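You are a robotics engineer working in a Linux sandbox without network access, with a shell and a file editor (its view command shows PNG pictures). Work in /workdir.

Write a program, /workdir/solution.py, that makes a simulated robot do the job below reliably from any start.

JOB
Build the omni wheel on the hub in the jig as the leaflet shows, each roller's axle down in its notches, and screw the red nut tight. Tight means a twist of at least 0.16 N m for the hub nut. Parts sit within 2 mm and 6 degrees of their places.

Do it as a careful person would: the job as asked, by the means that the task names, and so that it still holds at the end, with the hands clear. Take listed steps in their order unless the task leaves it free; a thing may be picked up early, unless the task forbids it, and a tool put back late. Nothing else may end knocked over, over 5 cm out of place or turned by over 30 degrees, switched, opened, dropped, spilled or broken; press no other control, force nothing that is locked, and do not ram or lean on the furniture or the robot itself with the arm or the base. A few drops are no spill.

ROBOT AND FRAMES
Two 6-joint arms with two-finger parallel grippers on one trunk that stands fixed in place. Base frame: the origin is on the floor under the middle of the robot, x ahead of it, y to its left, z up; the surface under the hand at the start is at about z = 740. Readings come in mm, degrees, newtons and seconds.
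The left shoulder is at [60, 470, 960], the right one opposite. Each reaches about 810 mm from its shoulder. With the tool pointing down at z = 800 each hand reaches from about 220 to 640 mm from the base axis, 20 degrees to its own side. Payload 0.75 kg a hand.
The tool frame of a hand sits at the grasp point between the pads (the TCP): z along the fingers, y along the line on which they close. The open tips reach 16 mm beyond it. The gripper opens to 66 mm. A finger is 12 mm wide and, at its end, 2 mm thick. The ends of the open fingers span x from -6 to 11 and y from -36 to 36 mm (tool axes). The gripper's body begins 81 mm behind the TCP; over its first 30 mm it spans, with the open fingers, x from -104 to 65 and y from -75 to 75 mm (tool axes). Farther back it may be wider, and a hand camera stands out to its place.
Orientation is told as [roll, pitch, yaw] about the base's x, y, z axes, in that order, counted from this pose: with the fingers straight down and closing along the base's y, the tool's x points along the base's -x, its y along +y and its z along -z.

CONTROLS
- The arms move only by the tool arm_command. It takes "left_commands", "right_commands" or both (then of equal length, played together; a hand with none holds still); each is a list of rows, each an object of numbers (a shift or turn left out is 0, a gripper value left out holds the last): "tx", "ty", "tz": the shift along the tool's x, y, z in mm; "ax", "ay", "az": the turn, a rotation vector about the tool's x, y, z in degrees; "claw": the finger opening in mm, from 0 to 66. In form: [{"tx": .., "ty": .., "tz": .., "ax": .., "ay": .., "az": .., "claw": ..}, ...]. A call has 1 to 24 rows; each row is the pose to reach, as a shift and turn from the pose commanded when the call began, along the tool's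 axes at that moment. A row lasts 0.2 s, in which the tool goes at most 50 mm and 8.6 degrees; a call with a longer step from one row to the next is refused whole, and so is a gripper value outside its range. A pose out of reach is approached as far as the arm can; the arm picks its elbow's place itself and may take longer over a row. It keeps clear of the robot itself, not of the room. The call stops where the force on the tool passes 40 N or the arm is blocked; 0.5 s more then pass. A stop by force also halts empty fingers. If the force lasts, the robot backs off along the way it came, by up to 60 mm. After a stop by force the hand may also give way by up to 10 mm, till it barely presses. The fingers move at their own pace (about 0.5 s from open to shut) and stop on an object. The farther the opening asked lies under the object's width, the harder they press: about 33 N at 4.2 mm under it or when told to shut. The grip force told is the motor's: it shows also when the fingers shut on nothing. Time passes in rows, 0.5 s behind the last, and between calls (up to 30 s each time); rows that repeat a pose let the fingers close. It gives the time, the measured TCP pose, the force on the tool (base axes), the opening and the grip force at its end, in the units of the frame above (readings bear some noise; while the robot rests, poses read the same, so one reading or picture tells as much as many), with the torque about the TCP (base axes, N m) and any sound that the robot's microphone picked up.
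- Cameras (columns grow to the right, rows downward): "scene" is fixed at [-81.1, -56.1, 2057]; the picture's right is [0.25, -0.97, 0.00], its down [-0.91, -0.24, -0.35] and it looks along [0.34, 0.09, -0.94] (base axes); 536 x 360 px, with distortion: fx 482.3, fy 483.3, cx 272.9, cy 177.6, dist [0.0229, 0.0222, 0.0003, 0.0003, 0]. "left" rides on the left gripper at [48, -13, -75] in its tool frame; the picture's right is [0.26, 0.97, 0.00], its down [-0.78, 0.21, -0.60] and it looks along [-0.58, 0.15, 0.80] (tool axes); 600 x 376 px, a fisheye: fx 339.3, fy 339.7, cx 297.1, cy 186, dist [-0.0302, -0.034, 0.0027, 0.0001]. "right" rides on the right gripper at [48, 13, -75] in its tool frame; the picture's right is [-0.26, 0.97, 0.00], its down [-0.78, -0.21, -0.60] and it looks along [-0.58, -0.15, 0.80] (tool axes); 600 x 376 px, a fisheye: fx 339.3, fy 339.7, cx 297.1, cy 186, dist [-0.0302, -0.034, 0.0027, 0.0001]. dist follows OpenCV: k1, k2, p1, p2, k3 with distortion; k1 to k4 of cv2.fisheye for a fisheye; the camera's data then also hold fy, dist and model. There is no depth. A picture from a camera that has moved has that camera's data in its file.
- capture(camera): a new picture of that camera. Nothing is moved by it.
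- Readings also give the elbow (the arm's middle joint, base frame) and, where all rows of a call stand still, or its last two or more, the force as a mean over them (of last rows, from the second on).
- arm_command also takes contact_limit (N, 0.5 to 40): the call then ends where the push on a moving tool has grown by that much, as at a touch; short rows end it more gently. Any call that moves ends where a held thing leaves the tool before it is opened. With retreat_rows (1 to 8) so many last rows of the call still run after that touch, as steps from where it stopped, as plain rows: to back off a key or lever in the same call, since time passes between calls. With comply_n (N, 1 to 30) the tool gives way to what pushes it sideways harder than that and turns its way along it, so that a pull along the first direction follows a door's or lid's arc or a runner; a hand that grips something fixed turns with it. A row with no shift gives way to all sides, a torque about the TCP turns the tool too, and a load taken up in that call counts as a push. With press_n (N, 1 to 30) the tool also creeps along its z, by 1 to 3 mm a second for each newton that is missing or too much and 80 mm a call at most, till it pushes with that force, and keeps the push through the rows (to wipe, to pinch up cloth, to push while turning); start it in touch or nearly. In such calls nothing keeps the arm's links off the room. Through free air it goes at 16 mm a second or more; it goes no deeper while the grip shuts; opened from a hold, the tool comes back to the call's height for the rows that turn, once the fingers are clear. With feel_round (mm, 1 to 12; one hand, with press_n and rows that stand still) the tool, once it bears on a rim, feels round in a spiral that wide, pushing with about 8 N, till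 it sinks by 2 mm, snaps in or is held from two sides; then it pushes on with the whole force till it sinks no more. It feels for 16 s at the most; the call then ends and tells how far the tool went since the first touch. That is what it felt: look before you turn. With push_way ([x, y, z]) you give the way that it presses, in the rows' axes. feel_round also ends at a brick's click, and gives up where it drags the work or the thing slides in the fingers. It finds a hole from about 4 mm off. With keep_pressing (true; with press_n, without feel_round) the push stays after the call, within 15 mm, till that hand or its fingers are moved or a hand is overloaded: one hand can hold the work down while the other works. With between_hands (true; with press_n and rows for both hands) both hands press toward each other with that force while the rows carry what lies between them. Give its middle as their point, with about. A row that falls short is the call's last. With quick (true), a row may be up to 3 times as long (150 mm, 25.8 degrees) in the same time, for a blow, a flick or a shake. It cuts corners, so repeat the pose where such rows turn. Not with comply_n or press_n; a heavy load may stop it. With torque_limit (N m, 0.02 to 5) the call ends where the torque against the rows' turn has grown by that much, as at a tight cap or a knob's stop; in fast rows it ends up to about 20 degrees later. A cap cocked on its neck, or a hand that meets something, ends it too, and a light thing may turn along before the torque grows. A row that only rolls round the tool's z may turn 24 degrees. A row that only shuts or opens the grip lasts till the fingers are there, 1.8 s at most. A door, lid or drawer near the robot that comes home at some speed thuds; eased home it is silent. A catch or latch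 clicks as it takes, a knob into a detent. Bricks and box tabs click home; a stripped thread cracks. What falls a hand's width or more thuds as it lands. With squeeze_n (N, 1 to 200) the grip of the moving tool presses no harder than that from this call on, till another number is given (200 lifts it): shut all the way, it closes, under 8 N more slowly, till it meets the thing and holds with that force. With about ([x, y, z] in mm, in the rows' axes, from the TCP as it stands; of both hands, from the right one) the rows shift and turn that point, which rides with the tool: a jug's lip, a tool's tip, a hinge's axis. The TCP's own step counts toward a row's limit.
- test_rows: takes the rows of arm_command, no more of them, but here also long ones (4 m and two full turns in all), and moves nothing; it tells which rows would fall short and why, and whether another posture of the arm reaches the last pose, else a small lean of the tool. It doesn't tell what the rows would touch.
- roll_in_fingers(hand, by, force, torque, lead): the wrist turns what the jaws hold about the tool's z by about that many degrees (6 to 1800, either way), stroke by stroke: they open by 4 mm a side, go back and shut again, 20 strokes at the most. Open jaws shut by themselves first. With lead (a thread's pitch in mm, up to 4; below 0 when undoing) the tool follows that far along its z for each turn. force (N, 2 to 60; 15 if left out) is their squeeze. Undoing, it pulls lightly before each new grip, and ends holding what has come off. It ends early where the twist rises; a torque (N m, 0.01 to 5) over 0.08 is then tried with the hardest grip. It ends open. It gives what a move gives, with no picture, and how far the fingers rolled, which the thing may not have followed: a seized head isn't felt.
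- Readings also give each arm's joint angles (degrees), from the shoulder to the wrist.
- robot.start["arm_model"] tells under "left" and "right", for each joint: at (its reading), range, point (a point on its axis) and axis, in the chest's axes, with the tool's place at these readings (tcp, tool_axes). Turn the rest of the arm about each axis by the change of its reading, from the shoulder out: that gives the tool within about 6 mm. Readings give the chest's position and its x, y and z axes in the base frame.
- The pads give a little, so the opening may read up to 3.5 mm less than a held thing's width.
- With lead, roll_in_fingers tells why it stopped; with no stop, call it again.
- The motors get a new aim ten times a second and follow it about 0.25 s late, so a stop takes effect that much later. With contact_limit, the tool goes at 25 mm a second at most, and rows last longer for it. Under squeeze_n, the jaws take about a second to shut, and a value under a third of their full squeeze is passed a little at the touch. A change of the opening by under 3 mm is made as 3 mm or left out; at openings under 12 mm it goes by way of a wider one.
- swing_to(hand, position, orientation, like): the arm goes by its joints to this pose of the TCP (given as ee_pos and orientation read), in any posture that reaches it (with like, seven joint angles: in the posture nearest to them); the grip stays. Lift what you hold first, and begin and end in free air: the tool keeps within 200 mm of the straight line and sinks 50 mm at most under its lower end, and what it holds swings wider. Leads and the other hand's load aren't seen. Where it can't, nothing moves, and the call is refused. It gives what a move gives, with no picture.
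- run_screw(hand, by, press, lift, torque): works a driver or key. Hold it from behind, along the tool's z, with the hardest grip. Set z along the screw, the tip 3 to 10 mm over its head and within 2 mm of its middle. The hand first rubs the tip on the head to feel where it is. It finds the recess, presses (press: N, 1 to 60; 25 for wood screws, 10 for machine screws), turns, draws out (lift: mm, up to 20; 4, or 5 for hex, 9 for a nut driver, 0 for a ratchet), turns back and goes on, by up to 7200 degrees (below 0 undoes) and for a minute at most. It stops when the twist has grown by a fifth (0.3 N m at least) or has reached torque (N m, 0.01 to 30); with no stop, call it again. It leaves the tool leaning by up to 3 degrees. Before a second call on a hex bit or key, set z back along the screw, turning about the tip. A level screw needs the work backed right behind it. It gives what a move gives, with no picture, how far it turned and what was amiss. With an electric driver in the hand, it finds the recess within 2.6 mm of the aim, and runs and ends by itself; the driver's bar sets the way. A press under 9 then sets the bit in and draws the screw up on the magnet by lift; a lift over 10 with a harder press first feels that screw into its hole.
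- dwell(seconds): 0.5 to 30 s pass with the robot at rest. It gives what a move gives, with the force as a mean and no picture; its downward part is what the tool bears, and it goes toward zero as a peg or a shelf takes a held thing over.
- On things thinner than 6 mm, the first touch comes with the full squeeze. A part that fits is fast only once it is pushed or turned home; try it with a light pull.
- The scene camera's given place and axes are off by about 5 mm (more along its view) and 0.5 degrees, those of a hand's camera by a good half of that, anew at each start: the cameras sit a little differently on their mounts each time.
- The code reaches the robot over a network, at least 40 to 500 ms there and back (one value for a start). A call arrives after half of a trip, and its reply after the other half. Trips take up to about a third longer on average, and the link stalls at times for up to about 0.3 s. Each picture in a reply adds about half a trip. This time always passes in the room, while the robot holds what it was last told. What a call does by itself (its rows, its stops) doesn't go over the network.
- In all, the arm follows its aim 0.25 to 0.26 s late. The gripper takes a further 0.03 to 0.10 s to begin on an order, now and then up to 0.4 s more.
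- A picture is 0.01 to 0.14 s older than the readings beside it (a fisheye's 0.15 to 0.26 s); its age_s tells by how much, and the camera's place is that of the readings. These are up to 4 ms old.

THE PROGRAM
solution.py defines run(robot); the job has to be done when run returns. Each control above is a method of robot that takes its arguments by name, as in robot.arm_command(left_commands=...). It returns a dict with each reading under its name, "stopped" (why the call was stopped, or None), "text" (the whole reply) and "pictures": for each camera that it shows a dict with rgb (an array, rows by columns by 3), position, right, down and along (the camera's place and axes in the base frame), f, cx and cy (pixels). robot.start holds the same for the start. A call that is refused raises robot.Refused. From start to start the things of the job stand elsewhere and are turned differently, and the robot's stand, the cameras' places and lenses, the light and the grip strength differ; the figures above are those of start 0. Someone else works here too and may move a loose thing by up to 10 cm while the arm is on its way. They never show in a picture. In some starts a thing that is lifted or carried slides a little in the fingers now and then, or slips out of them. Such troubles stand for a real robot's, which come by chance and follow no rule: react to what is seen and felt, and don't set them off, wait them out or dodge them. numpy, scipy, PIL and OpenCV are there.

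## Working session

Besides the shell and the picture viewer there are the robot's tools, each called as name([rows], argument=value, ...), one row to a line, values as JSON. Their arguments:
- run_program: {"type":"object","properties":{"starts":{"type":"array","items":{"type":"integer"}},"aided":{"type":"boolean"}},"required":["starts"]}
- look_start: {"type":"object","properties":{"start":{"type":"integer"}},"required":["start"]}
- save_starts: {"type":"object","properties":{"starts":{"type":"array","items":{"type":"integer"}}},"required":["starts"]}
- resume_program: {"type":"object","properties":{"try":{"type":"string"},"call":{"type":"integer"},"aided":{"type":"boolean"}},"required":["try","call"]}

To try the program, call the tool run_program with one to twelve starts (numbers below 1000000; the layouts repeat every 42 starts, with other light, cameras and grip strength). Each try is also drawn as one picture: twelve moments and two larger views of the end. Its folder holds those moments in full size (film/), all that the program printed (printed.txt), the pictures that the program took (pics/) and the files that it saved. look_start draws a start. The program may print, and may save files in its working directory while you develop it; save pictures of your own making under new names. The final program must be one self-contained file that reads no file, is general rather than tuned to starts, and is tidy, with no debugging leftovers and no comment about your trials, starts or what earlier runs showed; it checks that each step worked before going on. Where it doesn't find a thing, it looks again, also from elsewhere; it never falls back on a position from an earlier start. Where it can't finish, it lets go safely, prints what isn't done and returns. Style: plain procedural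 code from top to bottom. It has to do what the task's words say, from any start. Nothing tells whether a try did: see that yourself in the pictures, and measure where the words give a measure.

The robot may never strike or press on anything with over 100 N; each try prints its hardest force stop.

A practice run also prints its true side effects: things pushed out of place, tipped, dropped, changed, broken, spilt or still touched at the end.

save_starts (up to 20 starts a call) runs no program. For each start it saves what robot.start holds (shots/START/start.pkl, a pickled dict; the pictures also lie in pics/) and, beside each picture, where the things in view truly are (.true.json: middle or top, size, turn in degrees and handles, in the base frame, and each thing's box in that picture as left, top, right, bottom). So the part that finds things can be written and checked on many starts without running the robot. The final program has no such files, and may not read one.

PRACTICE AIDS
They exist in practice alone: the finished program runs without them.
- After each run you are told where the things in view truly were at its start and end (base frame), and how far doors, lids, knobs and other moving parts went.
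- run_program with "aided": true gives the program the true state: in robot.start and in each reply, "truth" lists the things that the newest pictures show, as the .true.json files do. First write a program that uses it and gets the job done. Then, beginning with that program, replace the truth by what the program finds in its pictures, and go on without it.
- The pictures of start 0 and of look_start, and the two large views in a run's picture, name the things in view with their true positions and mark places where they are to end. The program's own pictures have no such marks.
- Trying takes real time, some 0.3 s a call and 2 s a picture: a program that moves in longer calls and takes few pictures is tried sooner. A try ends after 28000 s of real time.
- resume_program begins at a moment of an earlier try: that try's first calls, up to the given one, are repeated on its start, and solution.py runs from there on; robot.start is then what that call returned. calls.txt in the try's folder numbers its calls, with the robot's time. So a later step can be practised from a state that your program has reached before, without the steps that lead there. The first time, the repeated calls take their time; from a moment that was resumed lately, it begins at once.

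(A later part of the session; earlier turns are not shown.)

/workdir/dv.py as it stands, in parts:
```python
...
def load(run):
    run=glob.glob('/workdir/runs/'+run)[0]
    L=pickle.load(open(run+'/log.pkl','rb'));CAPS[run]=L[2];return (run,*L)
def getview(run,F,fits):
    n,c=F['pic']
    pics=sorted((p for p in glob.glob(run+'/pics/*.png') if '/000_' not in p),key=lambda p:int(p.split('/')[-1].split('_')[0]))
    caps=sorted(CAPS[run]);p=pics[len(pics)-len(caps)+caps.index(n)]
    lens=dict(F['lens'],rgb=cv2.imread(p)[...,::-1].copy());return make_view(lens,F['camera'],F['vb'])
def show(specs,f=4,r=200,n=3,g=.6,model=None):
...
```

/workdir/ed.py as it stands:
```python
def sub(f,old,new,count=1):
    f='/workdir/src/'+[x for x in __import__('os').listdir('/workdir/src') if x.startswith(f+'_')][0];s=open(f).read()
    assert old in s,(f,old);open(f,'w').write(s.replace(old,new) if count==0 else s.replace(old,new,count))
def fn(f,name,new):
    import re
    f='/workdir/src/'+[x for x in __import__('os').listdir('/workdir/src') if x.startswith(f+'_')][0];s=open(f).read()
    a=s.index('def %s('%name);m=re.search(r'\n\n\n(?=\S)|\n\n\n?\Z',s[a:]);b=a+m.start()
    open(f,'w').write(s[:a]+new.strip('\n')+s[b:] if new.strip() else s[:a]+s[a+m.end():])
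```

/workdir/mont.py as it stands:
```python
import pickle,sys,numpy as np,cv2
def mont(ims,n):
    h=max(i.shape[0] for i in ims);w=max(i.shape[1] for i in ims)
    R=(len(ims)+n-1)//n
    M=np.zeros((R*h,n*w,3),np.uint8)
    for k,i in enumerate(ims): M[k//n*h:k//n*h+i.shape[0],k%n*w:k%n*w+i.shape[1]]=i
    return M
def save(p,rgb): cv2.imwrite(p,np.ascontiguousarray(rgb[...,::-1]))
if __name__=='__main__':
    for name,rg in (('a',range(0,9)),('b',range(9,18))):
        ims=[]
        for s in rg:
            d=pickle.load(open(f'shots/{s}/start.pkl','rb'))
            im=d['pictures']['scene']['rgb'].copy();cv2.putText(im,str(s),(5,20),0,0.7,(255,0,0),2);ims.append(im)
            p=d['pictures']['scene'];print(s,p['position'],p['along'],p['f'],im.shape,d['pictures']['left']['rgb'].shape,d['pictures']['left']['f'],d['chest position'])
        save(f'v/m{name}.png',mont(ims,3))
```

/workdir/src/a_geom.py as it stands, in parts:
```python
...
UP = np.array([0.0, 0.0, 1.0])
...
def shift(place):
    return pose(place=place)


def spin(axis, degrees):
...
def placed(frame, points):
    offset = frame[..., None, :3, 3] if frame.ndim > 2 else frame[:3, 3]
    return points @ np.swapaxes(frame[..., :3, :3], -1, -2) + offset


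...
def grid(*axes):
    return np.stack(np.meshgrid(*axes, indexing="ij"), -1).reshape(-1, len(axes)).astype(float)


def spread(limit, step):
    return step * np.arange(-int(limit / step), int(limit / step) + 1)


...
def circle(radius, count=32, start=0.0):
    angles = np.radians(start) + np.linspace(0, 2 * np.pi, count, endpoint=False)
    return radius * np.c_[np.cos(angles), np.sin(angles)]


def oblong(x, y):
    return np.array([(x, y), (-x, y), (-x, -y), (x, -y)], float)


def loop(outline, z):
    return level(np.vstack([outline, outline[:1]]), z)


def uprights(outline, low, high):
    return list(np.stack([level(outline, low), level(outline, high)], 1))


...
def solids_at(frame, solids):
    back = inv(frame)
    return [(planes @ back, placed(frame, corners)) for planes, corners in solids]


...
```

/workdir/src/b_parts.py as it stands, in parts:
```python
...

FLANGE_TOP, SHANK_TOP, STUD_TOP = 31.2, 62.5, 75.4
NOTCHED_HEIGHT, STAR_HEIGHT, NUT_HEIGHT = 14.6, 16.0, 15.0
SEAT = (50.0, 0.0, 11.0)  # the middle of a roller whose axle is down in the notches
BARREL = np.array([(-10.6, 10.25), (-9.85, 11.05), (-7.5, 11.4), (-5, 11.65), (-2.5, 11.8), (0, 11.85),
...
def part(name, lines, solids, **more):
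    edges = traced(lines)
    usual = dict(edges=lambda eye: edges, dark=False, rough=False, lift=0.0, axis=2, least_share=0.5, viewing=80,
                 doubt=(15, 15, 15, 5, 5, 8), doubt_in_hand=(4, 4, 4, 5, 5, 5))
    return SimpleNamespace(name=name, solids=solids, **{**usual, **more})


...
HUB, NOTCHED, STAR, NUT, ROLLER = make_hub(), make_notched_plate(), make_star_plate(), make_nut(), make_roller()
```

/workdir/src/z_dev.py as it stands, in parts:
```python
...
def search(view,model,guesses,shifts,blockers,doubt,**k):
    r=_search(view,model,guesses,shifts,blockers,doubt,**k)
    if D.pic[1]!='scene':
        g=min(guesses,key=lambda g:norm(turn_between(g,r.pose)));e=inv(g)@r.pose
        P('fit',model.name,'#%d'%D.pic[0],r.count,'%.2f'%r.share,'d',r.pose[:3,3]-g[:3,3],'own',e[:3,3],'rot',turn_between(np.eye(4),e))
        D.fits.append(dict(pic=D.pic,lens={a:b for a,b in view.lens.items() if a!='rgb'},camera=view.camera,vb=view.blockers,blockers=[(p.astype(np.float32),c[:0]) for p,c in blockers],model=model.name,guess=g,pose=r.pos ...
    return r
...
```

```bash
cd /workdir; f(){ awk -v a=$2 -v b=$3 '$1>=a && $1<=b' runs/$1/log.txt | grep -v "${4:-nudge}" | cut -c1-165; }; f 015_start4 281 292 fit; f 015_start19 361 372 fit; f 015_start19 646 652 fit; for s in 0 4 19; do echo $s; grep -A1 "glide.* 21 ->" runs/015_start$s/log.txt | grep fit | sed 's/.* d \[/[/; s/ own.*//' | tr '\n' ' '; echo; grep -B1 "RELEASE" runs/015_start$s/log.txt | grep fit | sed 's/.* d \[/[/; s/ own.*//' | tr '\n' ' '; echo; done; python3 -c "
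from dv import *
show([('015_start4',k) for k in (280,284)]+[('015_start19',k) for k in (364,645,652,721)],f=2,r=200)
"
```

```text
 281   372   nudge [ 1.2 -1.  -3.5] got [ 2.3 -2.5 -1.7] F 2.9 off [ 0.3 -0.8 26.9]
 282   373   nudge [-0.2  0.5 -3.5] got [ 0.7  0.3 -2.4] F 3.4 off [ 1.1 -0.5 24.5]
 283   374   nudge [-0.6  0.3 -3.5] got [ 0.2  1.  -3. ] F 2.6 off [ 1.3  0.5 21.5]
 283   374  glide right [ 2.3  0.1 11.5] [ 494.8 -180.4  782.4] [-0. -0. -1.] 21 -> 21.5
 285   376   nudge [-0.2 -1.  -2.5] got [ 2.  -0.8 -1.2] F 2.2 off [ 3.6  1.7 19.7]
 286   377   nudge [-0.8 -0.1 -2.5] got [-0.3 -0.2 -4. ] F 3.2 off [ 3.3  1.5 15.7]
 287   378   nudge [-0.6 -0.  -1.7] got [-0.2 -0.1 -1.6] F 2.4 off [ 3.1  1.4 14.1]
 287   378  glide right [ 2.1 -0.  11.8] [ 494.8 -180.4  782.4] [-0. -0. -1.] 14 -> 14.1
 288   379   nudge [-0.  -0.  -3.5] got [ 0.2  0.1 -0.5] F 6.0 off [ 3.4  1.6 13.6]
 289   380   nudge [-0.  -0.  -3.5] got [ 0.5 -0.1 -0.8] F 7.8 off [ 3.9  1.5 12.8]
 290   381   nudge [-0.  -0.  -3.5] got [ 0.6  0.2 -0.6] F 10.4 off [ 4.5  1.7 12.2]
 291   382   nudge [0.  0.  8.6] got [-0.2 -0.4  0. ] F 3.7 off [ 4.3  1.3 12.2]
 291   382  glide right [ 2.1 -0.  11.8] [ 494.8 -180.4  782.4] [-0. -0. -1.] 0.5 -> 12.2
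 292   384  move_straight right [ 0.  0. 25.] -> True
 292   384 -> False
 292   384 put_down right <[ 441.7 -129.6  786.3] y89.0 t0.6>
 361   420   nudge [-0.   0.3 -3.5] got [ 0.4  0.3 -2.9] F 3.8 off [-0.4  0.3 28.6]
 362   421   nudge [-0.3  0.1 -3.5] got [-0.1  0.5 -3.7] F 3.6 off [-0.3 -0.2 24.9]
 363   422   nudge [-0.2 -0.2 -3.5] got [-0.3  0.1 -3.5] F 3.9 off [-0.  -0.3 21.4]
 363   422  glide left [ 4.7 -0.  11.1] [350.  -32.3 782.3] [-0. -0. -1.] 21 -> 21.4
 365   423   nudge [-0.   0.4 -2.5] got [-0.1  0.9 -3.8] F 3.0 off [ 0.1 -0.2 18. ]
 366   424   nudge [ 0.1 -0.1 -2.5] got [-0.2  0.1 -2.6] F 3.6 off [ 0.3 -0.3 15.4]
 367   424   nudge [ 0.2 -0.2 -1.4] got [ 0.  -0.1 -0.3] F 3.6 off [ 0.3 -0.2 15.1]
 368   425   nudge [ 0.2 -0.1 -1.1] got [ 0.1 -0.2 -0.8] F 2.7 off [ 0.2  0.  14.3]
 368   425  glide left [ 4.6 -0.  11.2] [350.  -32.3 782.3] [-0. -0. -1.] 14 -> 14.3
 369   426   nudge [ 0.   0.  -3.5] got [ 0.4 -0.5 -1.8] F 5.6 off [-0.2  0.5 12.5]
 370   427   nudge [-0.   0.  -3.5] got [-0.3 -0.8 -0.9] F 8.6 off [ 0.1  1.4 11.6]
 371   428   nudge [ 0.   0.  -3.5] got [-0.3  0.3 -1.5] F 9.7 off [ 0.4  1.1 10.1]
 372   428   nudge [0.  0.  6.3] got [ 0.   0.1 -0.8] F 4.8 off [0.4 0.9 9.3]
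 372   428  glide left [ 4.6 -0.  11.2] [350.  -32.3 782.3] [-0. -0. -1.] 0.5 -> 9.3
 646   743   nudge [ 0.3  0.6 -3.5] got [ 1.4 -0.2 -1.2] F 3.0 off [ 1.4  0.9 31.1]
 647   744   nudge [-0.5  0.8 -3.5] got [ 0.   0.9 -4.1] F 5.6 off [ 0.5  0.9 27. ]
 648   745   nudge [-0.5  0.3 -3.5] got [ 0.  -1.3 -0.5] F 4.9 off [ 1.9  0.9 26.5]
 649   746   nudge [-0.5  1.  -3.5] got [ 0.2 -1.8 -1. ] F 7.6 off [ 3.8  1.2 25.6]
 650   747   nudge [-0.1  1.2 -3.5] got [-0.2 -0.5 -0.5] F 8.5 off [ 4.4  1.1 25.1]
 651   748   nudge [ 0.   0.  10.4] got [-0.6  3.3  0.3] F 4.4 off [ 0.9  0.4 25.4]
 651   748  glide left [ 1.   0.  14.9] [400.2 -82.1 782.4] [-0. -0. -1.] 21 -> 25.4
 652   748 -> False
 652   748 put_down left <[305.7 195.5 761. ] y165.0 t1.4>
0
[-0.1 -0.2 -0. ] [-0.2  0.  -0.1] [-0.2  0.2  0.2] [-0.1 -0.1  0.7] [ 0.  -0.1  0. ] [-0.2 -0.3 -0.1] [-0.4 -0.1  0.1] [-0.3  0.1 -0.3] [-0.3  0.1  0.2] [-0.  -0.1 -0.3] [ 0.1 -0.  -0.1] [-0.   0.4 -0.2] 
[0.7 0.  0.9] [0.1 0.3 0.4] [0.  0.1 0.7] [-0.2 -0.2  0.3] [-0.2 -0.3  1.4] [0.4 0.3 0.3] [ 0.1  0.1 -0.1] [-0.3 -0.2  1. ] [ 2.5 -0.   0.8] [0.7 0.6 0.9] [0.4 0.1 0.5] [-0.  -0.1  0.2] 
4
[ 0.   0.  -0.4] [-0.2  0.2  0. ] [-0.7  0.2 -0.4] [0.3 0.2 0.1] [ 0.3  0.  -0. ] [-3.  -1.3 -0.7] [-0.1 -0.2 -0.5] [1.1 0.2 0.7] [-0.5 -0.5  0.3] 
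[-0.5 -0.3  1.8] [-0.1  0.4  1.4] [-0.4  0.   1.5] [0.4 0.2 0.5] [-0.9  0.4  0.6] [0.2 0.1 1.7] [-0.   0.3  0.3] [-0.1  0.2  0.1] 
19
[ 0.9  0.5 -0.4] [-0.2  0.1 -0.6] [0. 0. 0.] [ 0.3 -0.1  0.1] [ 0.   0.2 -0.4] [-0.3 -0.3 -0.4] [-0.1  0.  -0.5] [ 0.   0.4 -0.3] [-0.1  0.1  0.2] [ 0.4  0.3 -0.3] [0.2 0.2 0.1] [ 0.   0.  -0.2] [ 0.2 -0.  -0.4] [ 0.6 -1.  -0. ] [0.3 0.2 2.1] [ 0.5 -0.7  0.2] 
[-0.4 -0.4  0.2] [-0.2  0.1  2.3] [-0.6  0.4  1.2] [ 0.2 -0.   0.7] [0.4 0.1 0.6] [-0.2 -0.1  1.8] [0.4 0.1 0.2] [ 0.5 -0.   0.1] [0.1 0.2 1.1] [0.6 0.  1.4] [-0.4  1.4  1.5] 
```

View /workdir/v/a.png

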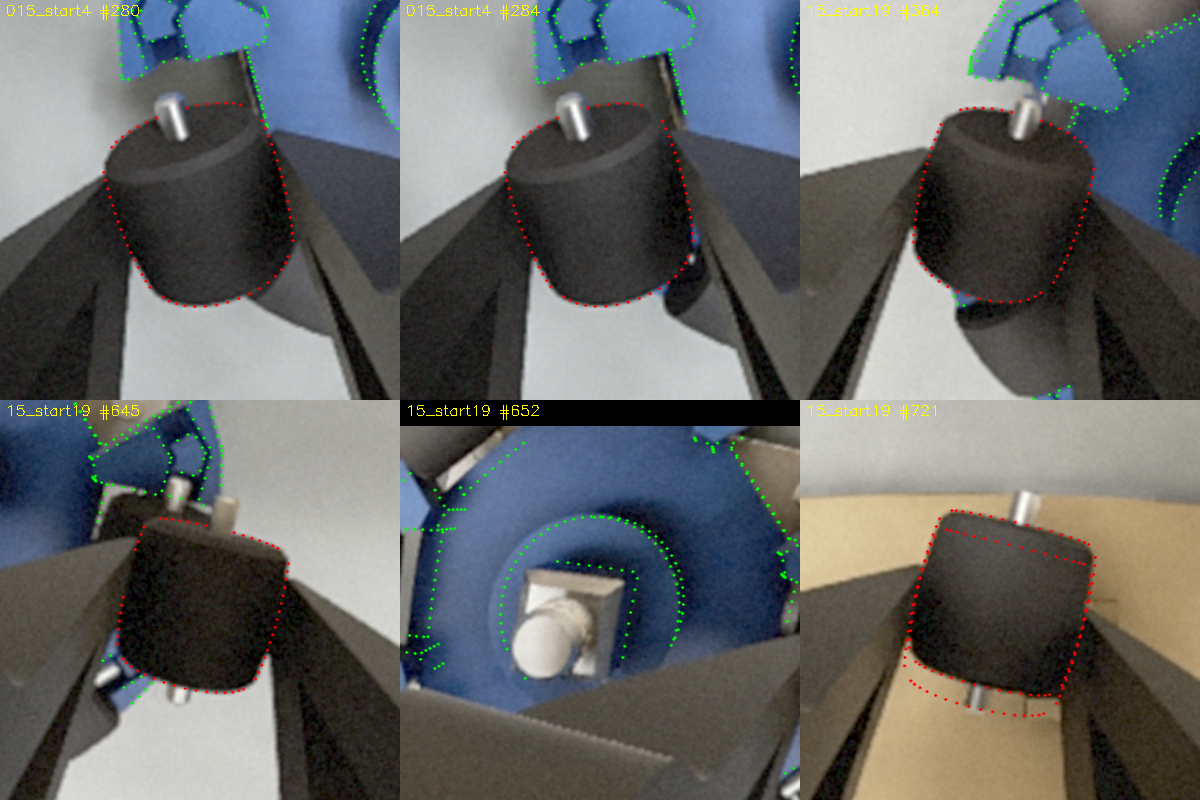

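```bash
cd /workdir; python3 - <<'E'
from ed import *
sub('b','31.2, 62.5, 75.4','31.8, 62.8, 75.7')
sub('b','SEAT = (50.0, 0.0, 11.0)','SEAT = (50.0, 0.0, 11.5)')
sub('b','59.9','60.2',0)
E
cat > e14.py <<'E'
from dv import *
import re
HT=part('top',[loop(oblong(8.05,8.05),60.2),loop(oblong(6.1,6.1),SHANK_TOP),loop(circle(4.05,16),STUD_TOP),*uprights(oblong(8.05,8.05),46,60.2)],HUB.solids)
for run in sys.argv[1:]:
    run,fits,_,_=load(run);ks=[int(l.split()[0]) for l in open(run+'/log.txt') if 'check_roller' in l]
    for k in ks:
        Fs=[F for F in fits if F['pic'][0]==k];Pl,R=Fs[0],Fs[-1];v=getview(run,Pl,fits)
        pl=Pl['pose'];a=np.round(np.degrees(np.arctan2(*placed(inv(pl),R['pose'][:3,3])[1::-1]))/45)*45;seat=pl@spin('z',a)@shift(SEAT)
        r=search(v,ROLLER,[seat],grid(spread(4,1),[0],spread(6,2))@seat[:3,:3].T,solids_at(pl,NOTCHED.solids)+solids_at(pl@shift(UP*-31.8),HUB.solids),(2,.02,3,.1,.01,.5),tries=2,blur=1.2)
        e=inv(seat)@r.pose
        h=search(v,HT,[pl@shift(UP*-FLANGE_TOP)],grid([0],[0],spread(10,1)),solids_at(pl,NOTCHED.solids),(.02,.02,5,.01,.01,.5),tries=1,blur=1.2)
        d=pl[:3,3]-v.camera[:3,3]
        print(k,'pl %.2f'%Pl['share'],'roller',r.count,'%.2f'%r.share,e[:3,3],'  hub',h.count,'%.2f'%h.share,(inv(h.pose)@pl)[:3,3],'ang %.0f'%np.degrees(np.arctan2(norm(d[:2]),-d[2]-35)))
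E
OMP_NUM_THREADS=1 python3 e14.py 015_start0 015_start4 015_start8 015_start19
```

```text
110 pl 0.85 roller 39 0.81 [-0.36  0.    1.48]   hub 41 0.77 [-0.01 -0.   32.19] ang 40
146 pl 0.89 roller 38 0.78 [ 0.2  -0.    1.14]   hub 33 0.57 [-0.01  0.   32.01] ang 45
184 pl 0.89 roller 37 0.76 [0.05 0.   1.44]   hub 55 0.74 [-0.01 -0.   31.93] ang 34
218 pl 0.88 roller 36 0.73 [0.22 0.   1.92]   hub 50 0.68 [-0.01 -0.01 31.67] ang 35
253 pl 0.88 roller 39 0.80 [-0.14  0.    0.69]   hub 49 0.73 [ 0.01  0.   31.67] ang 34
291 pl 0.87 roller 32 0.65 [0.35 0.   1.62]   hub 32 0.73 [ 0.  0. 32.] ang 44
330 pl 0.86 roller 32 0.65 [0.17 0.   0.9 ]   hub 41 0.80 [-0.    0.01 31.89] ang 43
365 pl 0.88 roller 38 0.78 [-0.11  0.    1.45]   hub 73 0.91 [ 0.01  0.   31.74] ang 42
401 pl 0.81 roller 40 0.82 [-0.2   0.    0.35]   hub 53 0.72 [ 0.01  0.   31.97] ang 42
445 pl 0.87 roller 33 0.67 [ 0.31 -0.   -0.23]   hub 60 0.81 [ 0.   -0.   31.71] ang 39
481 pl 0.88 roller 34 0.69 [-0.28 -0.    1.22]   hub 62 0.78 [ 0.   -0.   31.82] ang 47
516 pl 0.86 roller 40 0.82 [-0.33  0.    1.07]   hub 59 0.75 [-0.   -0.   31.77] ang 47
102 pl 0.92 roller 37 0.88 [-0.22  0.    0.5 ]   hub 48 0.92 [-0.    0.   32.11] ang 41
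139 pl 0.48 roller 33 0.62 [-3.1  -0.    5.51]   hub 21 0.32 [-0.08 -0.03 29.07] ang 31
175 pl 0.90 roller 44 0.92 [-0.4   0.    1.47]   hub 70 0.89 [-0.    0.01 32.04] ang 37
219 pl 0.87 roller 35 0.85 [-0.44 -0.    0.2 ]   hub 70 0.90 [ 0.    0.   31.99] ang 59
256 pl 0.86 roller 27 0.57 [-0.18  0.    0.78]   hub 65 0.96 [ 0.    0.   32.08] ang 57
355 pl 0.88 roller 41 0.85 [-0.16  0.    4.  ]   hub 73 0.92 [-0.   -0.   31.79] ang 44
388 pl 0.91 roller 29 0.60 [-0.7  -0.    1.78]   hub 52 0.91 [ 0.02 -0.   32.23] ang 31
427 pl 0.90 roller 37 0.77 [-0.44 -0.    0.86]   hub 47 0.80 [-0.   -0.   31.76] ang 34
119 pl 0.46 roller 29 0.59 [-1.43 -0.    3.6 ]   hub 15 0.26 [-0.13  0.12 28.09] ang 30
155 pl 0.17 roller 8 0.18 [-1.88 -0.    5.38]   hub 17 0.24 [ 0.07 -0.01 28.37] ang 35
152 pl 0.87 roller 22 0.54 [-0.14  0.    1.32]   hub 38 0.68 [ 0.   -0.01 31.95] ang 47
190 pl 0.30 roller 41 0.73 [-4.37  0.    6.89]   hub 15 0.39 [-0.28 -0.03 24.19] ang 40
225 pl 0.87 roller 42 0.86 [0.32 0.   0.9 ]   hub 66 0.93 [-0.    0.   31.96] ang 45
264 pl 0.90 roller 32 0.65 [0.37 0.   0.59]   hub 36 0.71 [-0.  -0.  31.8] ang 36
298 pl 0.91 roller 42 0.88 [-0.06  0.    1.14]   hub 61 0.81 [-0.   -0.   32.02] ang 41
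336 pl 0.91 roller 36 0.75 [-0.4 -0.   0.9]   hub 74 0.94 [-0.   -0.   31.99] ang 41
419 pl 0.86 roller 34 0.69 [0.16 0.   1.34]   hub 36 0.78 [-0.   -0.   32.05] ang 43
457 pl 0.86 roller 36 0.75 [-0.28  0.    1.63]   hub 72 0.91 [ 0.01  0.   31.74] ang 37
490 pl 0.86 roller 39 0.80 [0.12 0.   1.25]   hub 55 0.87 [-0.   -0.   31.81] ang 41
526 pl 0.88 roller 41 0.85 [-0.38  0.    1.05]   hub 40 0.77 [ 0.    0.   32.29] ang 37
570 pl 0.85 roller 33 0.67 [0.13 0.   1.02]   hub 41 0.93 [-0.    0.   32.01] ang 50
```

```bash
cd /workdir && ls && wc -l src/* && cat mk.py ed.py dv.py extra.py
```

```text
body.py
dv.py
e1.py
e10.py
e11.py
e12.py
e13.py
e14.py
e2.py
e3.py
e4.py
e5.py
e6.py
e7.py
e8.py
e9.py
ed.py
errs.pkl
extra.py
kin.py
lib0.py
mk.py
mont.py
pics
runs
shots
solution.py
src
start0
stats.py
t1.py
t2.py
t3.py
t4.py
v
vis0.py
  143 src/a_geom.py
  159 src/b_parts.py
  123 src/c_vision.py
  116 src/d_survey.py
  197 src/e_motion.py
  101 src/f_plan.py
  199 src/g_look.py
  192 src/h_handle.py
   28 src/j_job.py
   77 src/z_dev.py
 1335 total
# python3 mk.py first last [checkpoint file]  -> development solution.py
import glob,sys,base64,zlib,os
src=''.join(open(f).read() for f in sorted(glob.glob('src/[a-y]_*.py')))
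first,last=int(sys.argv[1]),int(sys.argv[2])
ck=base64.b64encode(zlib.compress(open(sys.argv[3],'rb').read())).decode() if len(sys.argv)>3 else ''
pre=[n for n in 'calibrate locate take put_down hover seat_roller rehearse seat_plate survey sweep_table let_go screw_nut start_nut'.split() if 'def %s('%n in src]
post=[n for n in 'plan_move glide set_claw check_roller move_straight stroke_nut'.split() if 'def %s('%n in src]
src+='WRAP_PRE=%r\nWRAP_POST=%r\n'%(pre,post)+open('src/z_dev.py').read()
src+=open('extra.py').read() if os.path.exists('extra.py') else ''
src+='''
def body(robot):
    steps=[lambda:prepare(robot),mount_notched_plate]+[mount_roller]*8+[mount_star_plate,lambda:mount_nut()]
    if %r: restore(robot,%r)
    for k in range(%d,%d):
        steps[k]();checkpoint(k+1)
    if 'after' in globals(): after()
def run(robot): dev_run(robot,body)
'''%(bool(ck),ck,first,last)
open('solution.py','w').write(src)
def sub(f,old,new,count=1):
    f='/workdir/src/'+[x for x in __import__('os').listdir('/workdir/src') if x.startswith(f+'_')][0];s=open(f).read()
    assert old in s,(f,old);open(f,'w').write(s.replace(old,new) if count==0 else s.replace(old,new,count))
def fn(f,name,new):
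    import re
    f='/workdir/src/'+[x for x in __import__('os').listdir('/workdir/src') if x.startswith(f+'_')][0];s=open(f).read()
    a=s.index('def %s('%name);m=re.search(r'\n\n\n(?=\S)|\n\n\n?\Z',s[a:]);b=a+m.start()
    open(f,'w').write(s[:a]+new.strip('\n')+s[b:] if new.strip() else s[:a]+s[a+m.end():])
# development helpers
import pickle,glob,cv2,numpy as np,sys,time
from mont import mont,save
np.set_printoptions(suppress=True,linewidth=200,precision=2)
exec(''.join(open(f).read() for f in sorted(glob.glob('/workdir/src/[a-y]_*.py'))))
def draw(view,model,frame,blockers=(),f=2,im=None,col=(255,0,0),g=.6):
    if im is None: im=cv2.resize(((view.rgb/255.)**g*255).astype(np.uint8),None,fx=f,fy=f,interpolation=cv2.INTER_CUBIC)
    for u in visible_edges(view,model,frame,list(blockers))[1]: cv2.circle(im,tuple(np.round(((u+.5)*f-.5)*8).astype(int)),7,col,-1,cv2.LINE_AA,3)
    return im
def crop(im,view,P,f,r):
    u=(project(view,np.array(P,float))*f).astype(int);im=np.pad(im,((999,999),(999,999),(0,0)));return im[u[1]-r+999:u[1]+r+999,u[0]-r+999:u[0]+r+999]
def drawsolids(im,view,solids,f,col=(0,255,0)):
    for _,c in solids:
        P=np.vstack([np.linspace(a,b,6) for a in c[:12] for b in c[:12]]);cv2.polylines(im,[cv2.convexHull((project(view,P)*f).astype(np.int32))],True,col,1)
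MODELS={m.name:m for m in (HUB,NOTCHED,STAR,NUT,ROLLER)}
CAPS={}
def load(run):
    run=glob.glob('/workdir/runs/'+run)[0]
    L=pickle.load(open(run+'/log.pkl','rb'));CAPS[run]=L[2];return (run,*L)
def getview(run,F,fits):
    n,c=F['pic']
    pics=sorted((p for p in glob.glob(run+'/pics/*.png') if '/000_' not in p),key=lambda p:int(p.split('/')[-1].split('_')[0]))
    caps=sorted(CAPS[run]);p=pics[len(pics)-len(caps)+caps.index(n)]
    lens=dict(F['lens'],rgb=cv2.imread(p)[...,::-1].copy());return make_view(lens,F['camera'],F['vb'])
def show(specs,f=4,r=200,n=3,g=.6,model=None):
    ims=[]
    for run,k in specs:
        run,fits,_,_=load(run);Fs=[F for F in fits if F['pic'][0]==k and F['model'] in MODELS]
        v=getview(run,Fs[0],fits);im=None
        for F in Fs:
            v.camera=F['camera'];v.blockers=F['vb'];im=draw(v,MODELS[F['model']],F['pose'],F['blockers'],f,im,g=g,col=(255,0,0) if F['model']=='roller' else (0,255,0))
        im=crop(im,v,F['pose'][:3,3],f,r).copy() if r else im
        cv2.putText(im,run[-10:]+' #%d'%k,(5,15),0,.5,(255,255,0),1);ims.append(im)
    save('v/a.png',mont(ims,n))
def replay(run):
    """yields (n,hand,aim,reading,kw,reply)"""
    run,f,moves,t=load(run);aims={};out=[]
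    for n,k,kw,r in moves:
        h=kw.get('hand') or ('left' if 'left_commands' in kw else 'right')
        rd=pose(Rotation.from_euler('xyz',r[h+'_orientation'],degrees=True).as_matrix()@FINGERS_DOWN,r[h+'_ee_pos'])
        if k=='swing_to': aims[h]=pose(Rotation.from_euler('xyz',kw['orientation'],degrees=True).as_matrix()@FINGERS_DOWN,kw['position'])
        elif k=='arm_command' and h in aims:
            w=kw[h+'_commands'][-1];aims[h]=aims[h]@pose(Rotation.from_rotvec([w['ax'],w['ay'],w['az']],degrees=True).as_matrix(),[w['tx'],w['ty'],w['tz']])
        if h in aims: out.append((n,h,aims[h],rd,kw,r))
    return out
def table(run,a,b):
    last=None
    for n,h,aim,rd,kw,r in replay(run):
        if a<=n<=b:
            ja,jr=joints_for(h,aim),joints_for(h,rd)
            if last: print(n,len(kw.get(h+'_commands',[])),'dAim',(aim-last[0])[:3,3].round(1),'dRd',(rd-last[1])[:3,3].round(1),'dja',(ja-last[2])[[0,1,2,4]],'djr',(jr-last[3])[[0,1,2,4]],'off',(jr-ja)[[0,1,2,4]],'Fz',r[h+'_force'][2])
            else: print(h,jr)
            last=aim,rd,ja,jr
_sr=seat_roller
def seat_roller(roller,plan):
    D.seat=plan.seat.pose
    try: return _sr(roller,plan)
    finally: D.seat=None
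_lg=let_go
def let_go(hand,*a):
    arm=job.arms[hand]
    if getattr(D,'seat',None) is not None:
        v=look(hand);sight_wheel(hand,v,4);e=inv(D.seat)@arm.held.pose
        P('RELEASE',e[:3,3],'axle',np.degrees(e[[0,2],1]),'inhand',arm.in_hand[:3,3])
    return _lg(hand,*a)
```

```bash
cd /workdir && cat src/a_geom.py src/b_parts.py
```

```text
"""Builds the omni wheel on the hub in the jig: notched plate, eight rollers, star plate, nut.

The scene camera maps the table. Each part is then measured with a hand camera by fitting its
outline, taken, measured again in the fingers and lowered into place against a fresh measurement
of the wheel. Lengths are in mm, angles in degrees, and poses are 4 x 4 matrices.
"""
from types import SimpleNamespace

import cv2
import numpy as np
from numpy.linalg import inv, norm
from scipy.spatial import ConvexHull
from scipy.spatial.transform import Rotation

TABLE = 740.0
UP = np.array([0.0, 0.0, 1.0])
HANDS = ("left", "right")

job = SimpleNamespace()  # all that is known about the robot and the table during a run


class Trouble(Exception):
    """The job cannot be carried on."""


# ------------------------------------------------------------------ poses and solids

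def pose(rotation=np.eye(3), place=(0, 0, 0)):
    frame = np.zeros(np.broadcast_shapes(np.shape(rotation)[:-2], np.shape(place)[:-1]) + (4, 4))
    frame[..., :3, :3], frame[..., :3, 3], frame[..., 3, 3] = rotation, place, 1
    return frame


def shift(place):
    return pose(place=place)


def spin(axis, degrees):
    angles = np.radians(degrees)
    frame = pose(place=np.zeros(np.shape(angles) + (3,)))
    first, second = {"x": (1, 2), "y": (2, 0), "z": (0, 1)}[axis]
    frame[..., first, first] = frame[..., second, second] = np.cos(angles)
    frame[..., second, first], frame[..., first, second] = np.sin(angles), -np.sin(angles)
    return frame


def turn_between(first, second):
    """The rotation vector, in the outer axes, that turns the first pose into the second."""
    return Rotation.from_matrix(second[:3, :3] @ first[:3, :3].T).as_rotvec(degrees=True)


def turned(frame, vector):
    """The pose turned about its own origin by a rotation vector in the outer axes."""
    return pose(Rotation.from_rotvec(vector, degrees=True).as_matrix() @ frame[:3, :3], frame[:3, 3])


def placed(frame, points):
    offset = frame[..., None, :3, 3] if frame.ndim > 2 else frame[:3, 3]
    return points @ np.swapaxes(frame[..., :3, :3], -1, -2) + offset


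def unit(vectors):
    return vectors / (norm(vectors, axis=-1, keepdims=True) + 1e-12)


def grid(*axes):
    return np.stack(np.meshgrid(*axes, indexing="ij"), -1).reshape(-1, len(axes)).astype(float)


def spread(limit, step):
    return step * np.arange(-int(limit / step), int(limit / step) + 1)


def level(outline, z):
    return np.c_[np.array(outline, float), np.full(len(outline), z)]


def circle(radius, count=32, start=0.0):
    angles = np.radians(start) + np.linspace(0, 2 * np.pi, count, endpoint=False)
    return radius * np.c_[np.cos(angles), np.sin(angles)]


def oblong(x, y):
    return np.array([(x, y), (-x, y), (-x, -y), (x, -y)], float)


def loop(outline, z):
    return level(np.vstack([outline, outline[:1]]), z)


def uprights(outline, low, high):
    return list(np.stack([level(outline, low), level(outline, high)], 1))


def solid(*corners):
    """A convex body as (planes, corners); the planes' values are negative inside it."""
    corners = np.vstack(corners).astype(float)
    return np.unique(ConvexHull(corners).equations.round(5), axis=0), corners


def prism(outline, low, high):
    return solid(level(outline, low), level(outline, high))


def solids_at(frame, solids):
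    back = inv(frame)
    return [(planes @ back, placed(frame, corners)) for planes, corners in solids]


def hidden(points, eye, solids, slack):
    """Which points the solids, each shrunk by slack, hide from the eye."""
    covered = np.zeros(len(points), bool)
    for planes, _ in solids:
        rate = (eye - points) @ planes[:, :3].T + 1e-9
        crossing = -(points @ planes[:, :3].T + planes[:, 3] + slack) / rate
        covered |= np.where(rate < 0, crossing, 0).max(1).clip(0) < np.where(rate > 0, crossing, 1).min(1).clip(None, 1)
    return covered


def clearance(frames, points, solids, enough):
    """For each pose, how far the points that ride on it stay from the solids, up to enough."""
    cloud = placed(frames, points).reshape(-1, 3)
    order = np.argsort(cloud[:, 2])
    x, y, z = cloud[order].T.copy()
    gaps = np.full(len(cloud), float(enough))
    for planes, corners in solids:
        low, high = corners.min(0) - enough, corners.max(0) + enough
        end = np.searchsorted(z, high[2])
        near = order[:end][(x[:end] > low[0]) & (x[:end] < high[0]) & (y[:end] > low[1]) & (y[:end] < high[1])]
        gaps[near] = np.minimum(gaps[near], (planes[:, :3] @ cloud[near].T + planes[:, 3:]).max(0))
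    return gaps.reshape(len(frames), len(points)).min(1)


def traced(lines, step=2.0):
    """Points along the polylines, with the direction of the line at each."""
    starts = np.vstack([line[:-1] for line in lines])
    spans = np.vstack([np.diff(line, axis=0) for line in lines])
    counts = np.maximum(1, np.round(norm(spans, axis=1) / step)).astype(int)
    which = np.repeat(np.arange(len(starts)), counts)
    shares = np.concatenate([(np.arange(count) + 0.5) / count for count in counts])
    return starts[which] + shares[:, None] * spans[which], unit(spans)[which]


# ------------------------------------------------------------------ the parts and the gripper
# The origin of the hub, a plate or the nut is the middle of its underside; a plate's x points
# through a pocket. The origin of a roller is its middle, and its y is the axle.

FLANGE_TOP, SHANK_TOP, STUD_TOP = 31.8, 62.8, 75.7
NOTCHED_HEIGHT, STAR_HEIGHT, NUT_HEIGHT = 14.6, 16.0, 15.0
SEAT = (50.0, 0.0, 11.5)  # the middle of a roller whose axle is down in the notches
BARREL = np.array([(-10.6, 10.25), (-9.85, 11.05), (-7.5, 11.4), (-5, 11.65), (-2.5, 11.8), (0, 11.85),
                   (2.5, 11.8), (5, 11.65), (7.5, 11.4), (9.85, 11.05), (10.6, 10.25)])  # (y, radius)
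TIP = 15.3  # the finger tips along the tool's z
TIPS = np.array([3.3, 0.0, TIP])  # the point midway between them, in the tool's axes
TIPS_DOWN = spin("y", 180) @ shift(-TIPS)  # the tool pointing down with that point at the origin


def part(name, lines, solids, **more):
    edges = traced(lines)
    usual = dict(edges=lambda eye: edges, dark=False, rough=False, lift=0.0, axis=2, least_share=0.5, viewing=80,
                 doubt=(15, 15, 15, 5, 5, 8), doubt_in_hand=(4, 4, 4, 5, 5, 5))
    return SimpleNamespace(name=name, solids=solids, **{**usual, **more})


def boss_grasps(height, yaws):
    """Tool poses that take a round boss of this height by its sides, at several leans."""
    return np.array([shift(UP * (height + 5 * np.sin(np.radians(abs(lean))))) @ spin("z", yaw) @ spin("y", lean) @ TIPS_DOWN
                     for yaw in yaws for lean in range(-45, 50, 5)])


def with_mirror(half):
    """The outline of a plate's arm from its half; the arm's middle lies at 22.5 degrees."""
    half = np.array(half, float)
    return np.vstack([half, (half @ np.array([[1, 1], [1, -1]]) / np.sqrt(2))[::-1]])


def on_arm(x):
    return x, x * np.tan(np.pi / 8)


def make_plate(name, arm_lines, arm_solids, height):
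    """A plate from one of its eight arms: a disc with a round boss and a square hole."""
    turns = spin("z", np.arange(0, 360, 45))
    lines = [placed(turn, line) for turn in turns for line in arm_lines]
    lines += [loop(circle(17), height), loop(circle(17), 3.7), loop(oblong(8.15, 8.15), height)]
    solids = [body for turn in turns for body in solids_at(turn, arm_solids)]
    solids += [prism(circle(40.2, 8, 22.5), 0, 3.7), prism(circle(17, 24), 0, height)]
    grasps = boss_grasps(height - 8.5, range(0, 90, 10))
    return part(name, lines, solids, height=height, twins=turns[::2], bulk=prism(circle(61, 16), 0, height),
                grasps=grasps, widths=np.full(len(grasps), 34.0), yaws=range(0, 90, 5),
                shell=np.vstack([level(circle(radius, 24), z) for radius in (20, 40, 60) for z in (0, height)]))


def make_notched_plate():
    top, side = NOTCHED_HEIGHT, 11.75
    inner = with_mirror([(33.9, side), (46.4, side), on_arm(46.4)])
    outer = with_mirror([on_arm(53.75), (53.75, side), (58.4, side), on_arm(55.5)])
    stop = with_mirror([(48, 17), (52.5, 17), on_arm(52.5)])
    foot = with_mirror([(37.2, side), (58.4, side), on_arm(55.5)])
    floor = with_mirror([(48, side), (52.5, side)])
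    pocket = np.array([(37.2, -side), (37.2, side)])
    lines = [loop(inner, top), level(outer, top), level(stop, top), level(foot, 0), level(pocket, 0), level(pocket, 3.7),
             level(floor[:2], 9.8), level(floor[2:], 9.8), *uprights(outer[[2, 5]], 0, top), *uprights(inner[[0, 5]], 3.7, top)]
    solids = [prism(inner, 0, top), prism(outer[:4], 0, top), prism(outer[4:], 0, top), prism(stop, 0, top),
              prism(np.vstack([inner, outer]), 0, 9.4)]
    return make_plate("notched plate", lines, solids, top)


def make_star_plate():
    arm = with_mirror([(37.2, 12.05), (58.5, 12.05), on_arm(55.45)])
    lines = [level(np.vstack([(37.2, -12.05), arm]), z) for z in (0, 3.85)]
    return make_plate("star plate", lines, [prism(arm, 0, 3.85)], STAR_HEIGHT)


def make_hub():
    base, block, shank, chamfer = oblong(39.8, 49.65), oblong(21.95, 21.95), oblong(8.05, 8.05), oblong(6.1, 6.1)
    lines = [loop(base, 0), loop(base, 4.7), loop(block, 4.7), loop(block, 26), *uprights(block, 4.7, 26),
             loop(circle(23.65), FLANGE_TOP), loop(shank, FLANGE_TOP), loop(shank, 60.2), *uprights(shank, FLANGE_TOP, 60.2),
             loop(chamfer, SHANK_TOP), loop(circle(4.05, 16), STUD_TOP)]
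    lines += [loop(circle(3.3, 12) + bolt, 6.9) for bolt in oblong(30.1, 40.2)]
    solids = [prism(base, 0, 4.7), prism(block, 0, 26), prism(circle(23.65, 24), 26, FLANGE_TOP),
              solid(level(shank, 0), level(shank, 60.2), level(chamfer, SHANK_TOP)),
              solid(level(circle(5, 12), 0), level(circle(5, 12), STUD_TOP - 1), level(circle(4.05, 12), STUD_TOP))]
    return part("hub", lines, solids, least_share=0.45)


def make_nut():
    lines = [loop(circle(15.7), NUT_HEIGHT), loop(circle(15.7), 0), loop(circle(5.3, 16), NUT_HEIGHT)]
    body = prism(circle(15.8, 24), 0, NUT_HEIGHT)
    grasps = boss_grasps(NUT_HEIGHT - 11, [0])
    return part("nut", lines, [body], height=NUT_HEIGHT, twins=spin("z", np.arange(0, 360, 10)), bulk=body,
                grasps=grasps, widths=np.full(len(grasps), 31.5), shell=body[1], yaws=[0], viewing=50,
                doubt=(15, 15, 15, 2, 2, 0.01), doubt_in_hand=(3, 3, 3, 2, 2, 0.01))


def barrel_outline(eye):
    """The silhouette of a roller as the eye sees it: both flanks and the rims of its ends."""
    y, radius = BARREL[1:-1].T
    bearing, distance = np.arctan2(eye[2], eye[0]), np.hypot(eye[0], eye[2])
    graze = np.arccos(np.clip((radius + np.gradient(radius, y) * (eye[1] - y)) / distance, -1, 1))
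    lines = [np.c_[radius * np.cos(bearing + side * graze), y, radius * np.sin(bearing + side * graze)] for side in (1, -1)]
    for end, (rim, shoulder) in ((-1, BARREL[:2]), (1, BARREL[:-3:-1])):
        beyond = end * (eye[1] - rim[0])
        y, radius = shoulder if abs(beyond) > distance else rim
        angles = bearing + np.pi * (beyond > 0) + np.linspace(-1.25, 1.25, 17)
        lines.append(np.c_[radius * np.cos(angles), np.full(17, y), radius * np.sin(angles)])
    return traced(lines, 1.2)


def make_roller():
    def rings(profile, count):
        return np.vstack([level(circle(radius, count), y)[:, [0, 2, 1]] for y, radius in profile])

    body, axle = solid(rings(BARREL[[0, 2, 8, 10]], 16)), solid(rings([(-16.5, 1.5), (16.5, 1.5)], 6))
    across = [spin("z", 90) @ spin("y", lean) @ shift((0, 0, -4)) @ TIPS_DOWN for lean in range(-40, 45, 5)]
    rough = [spin("z", yaw) @ spin("y", lean) @ shift((0, 0, -2)) @ TIPS_DOWN
             for yaw, lean in [(0, 0), *grid((70, 90, 110), (-50, -40, -30, 30, 40, 50))]]
    rolls = spin("y", np.arange(0, 360, 5))
    return part("roller", [axle[1]], [axle, body], edges=barrel_outline, dark=True, lift=12.0, axis=1,
                twins=np.vstack([rolls, rolls @ spin("z", 180)]), bulk=prism(circle(16, 12), -12, 12),
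                grasps=np.array(across + rough), rough=np.arange(len(across + rough)) >= len(across),
                widths=np.r_[[24.0] * len(across), 33, [28] * 6, [24] * 6, [28] * 6],
                shell=np.vstack([body[1], axle[1]]), yaws=range(0, 180, 15), viewing=50,
                doubt=(15, 15, 15, 3, 0.01, 15), doubt_in_hand=(0.7, 3, 3, 2, 0.01, 1))


def finger_section(opening, side, back):
    """The corners of a finger's cross-section, this far back from its tip."""
    far, near = -1.35 - 0.353 * back, 8.5 + 0.198 * back
    inner, outer = opening / 2 + 0.096 * back, opening / 2 + 1.7 + 0.436 * back
    return level([(far, side * inner), (near, side * inner), (near, side * outer), (far, side * outer)], TIP - back)


def finger_solids(opening):
    """The fingers and their mounts, which hide part of a hand's picture."""
    fingers = [solid(finger_section(opening, side, 0), finger_section(opening, side, 96)) for side in (1, -1)]
    mounts = [prism(oblong(25, 12) + (2, side * (opening / 2 + 18)), -81, -47) for side in (1, -1)]
    return fingers + mounts


def finger_edges(opening):
    """The edges of the fingers that the hand's own camera sees."""
    lines = []
    for side in (1, -1):
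        def edge(corner, *backs):
            return np.array([finger_section(opening, side, back)[corner] for back in backs])
        lines += [finger_section(opening, side, 0)[:2], edge(0, 1.5, 45), edge(1, 10, 30), edge(2, 2, 28)]
    return part("fingers", lines, [])


def gripper_points(opening):
    """Points on the fingers, the body and the camera, for keeping them clear of things."""
    backs = (0, 1.5, 3, 5, 7.5, 10, 14, 19, 25, 32, 40, 50, 62, 78)
    sections = [finger_section(opening, side, back) for side in (1, -1) for back in backs]
    fingers = [traced([np.vstack([section, section[:1]])], 6 + (TIP - section[0, 2]) / 8)[0] for section in sections]
    body = grid(np.linspace(-104, 65, 5), np.linspace(-75, 75, 5), [-81])
    return np.vstack(sections + fingers + [body, level(oblong(16, 28) + (48, 0), -64)])


HUB, NOTCHED, STAR, NUT, ROLLER = make_hub(), make_notched_plate(), make_star_plate(), make_nut(), make_roller()
```

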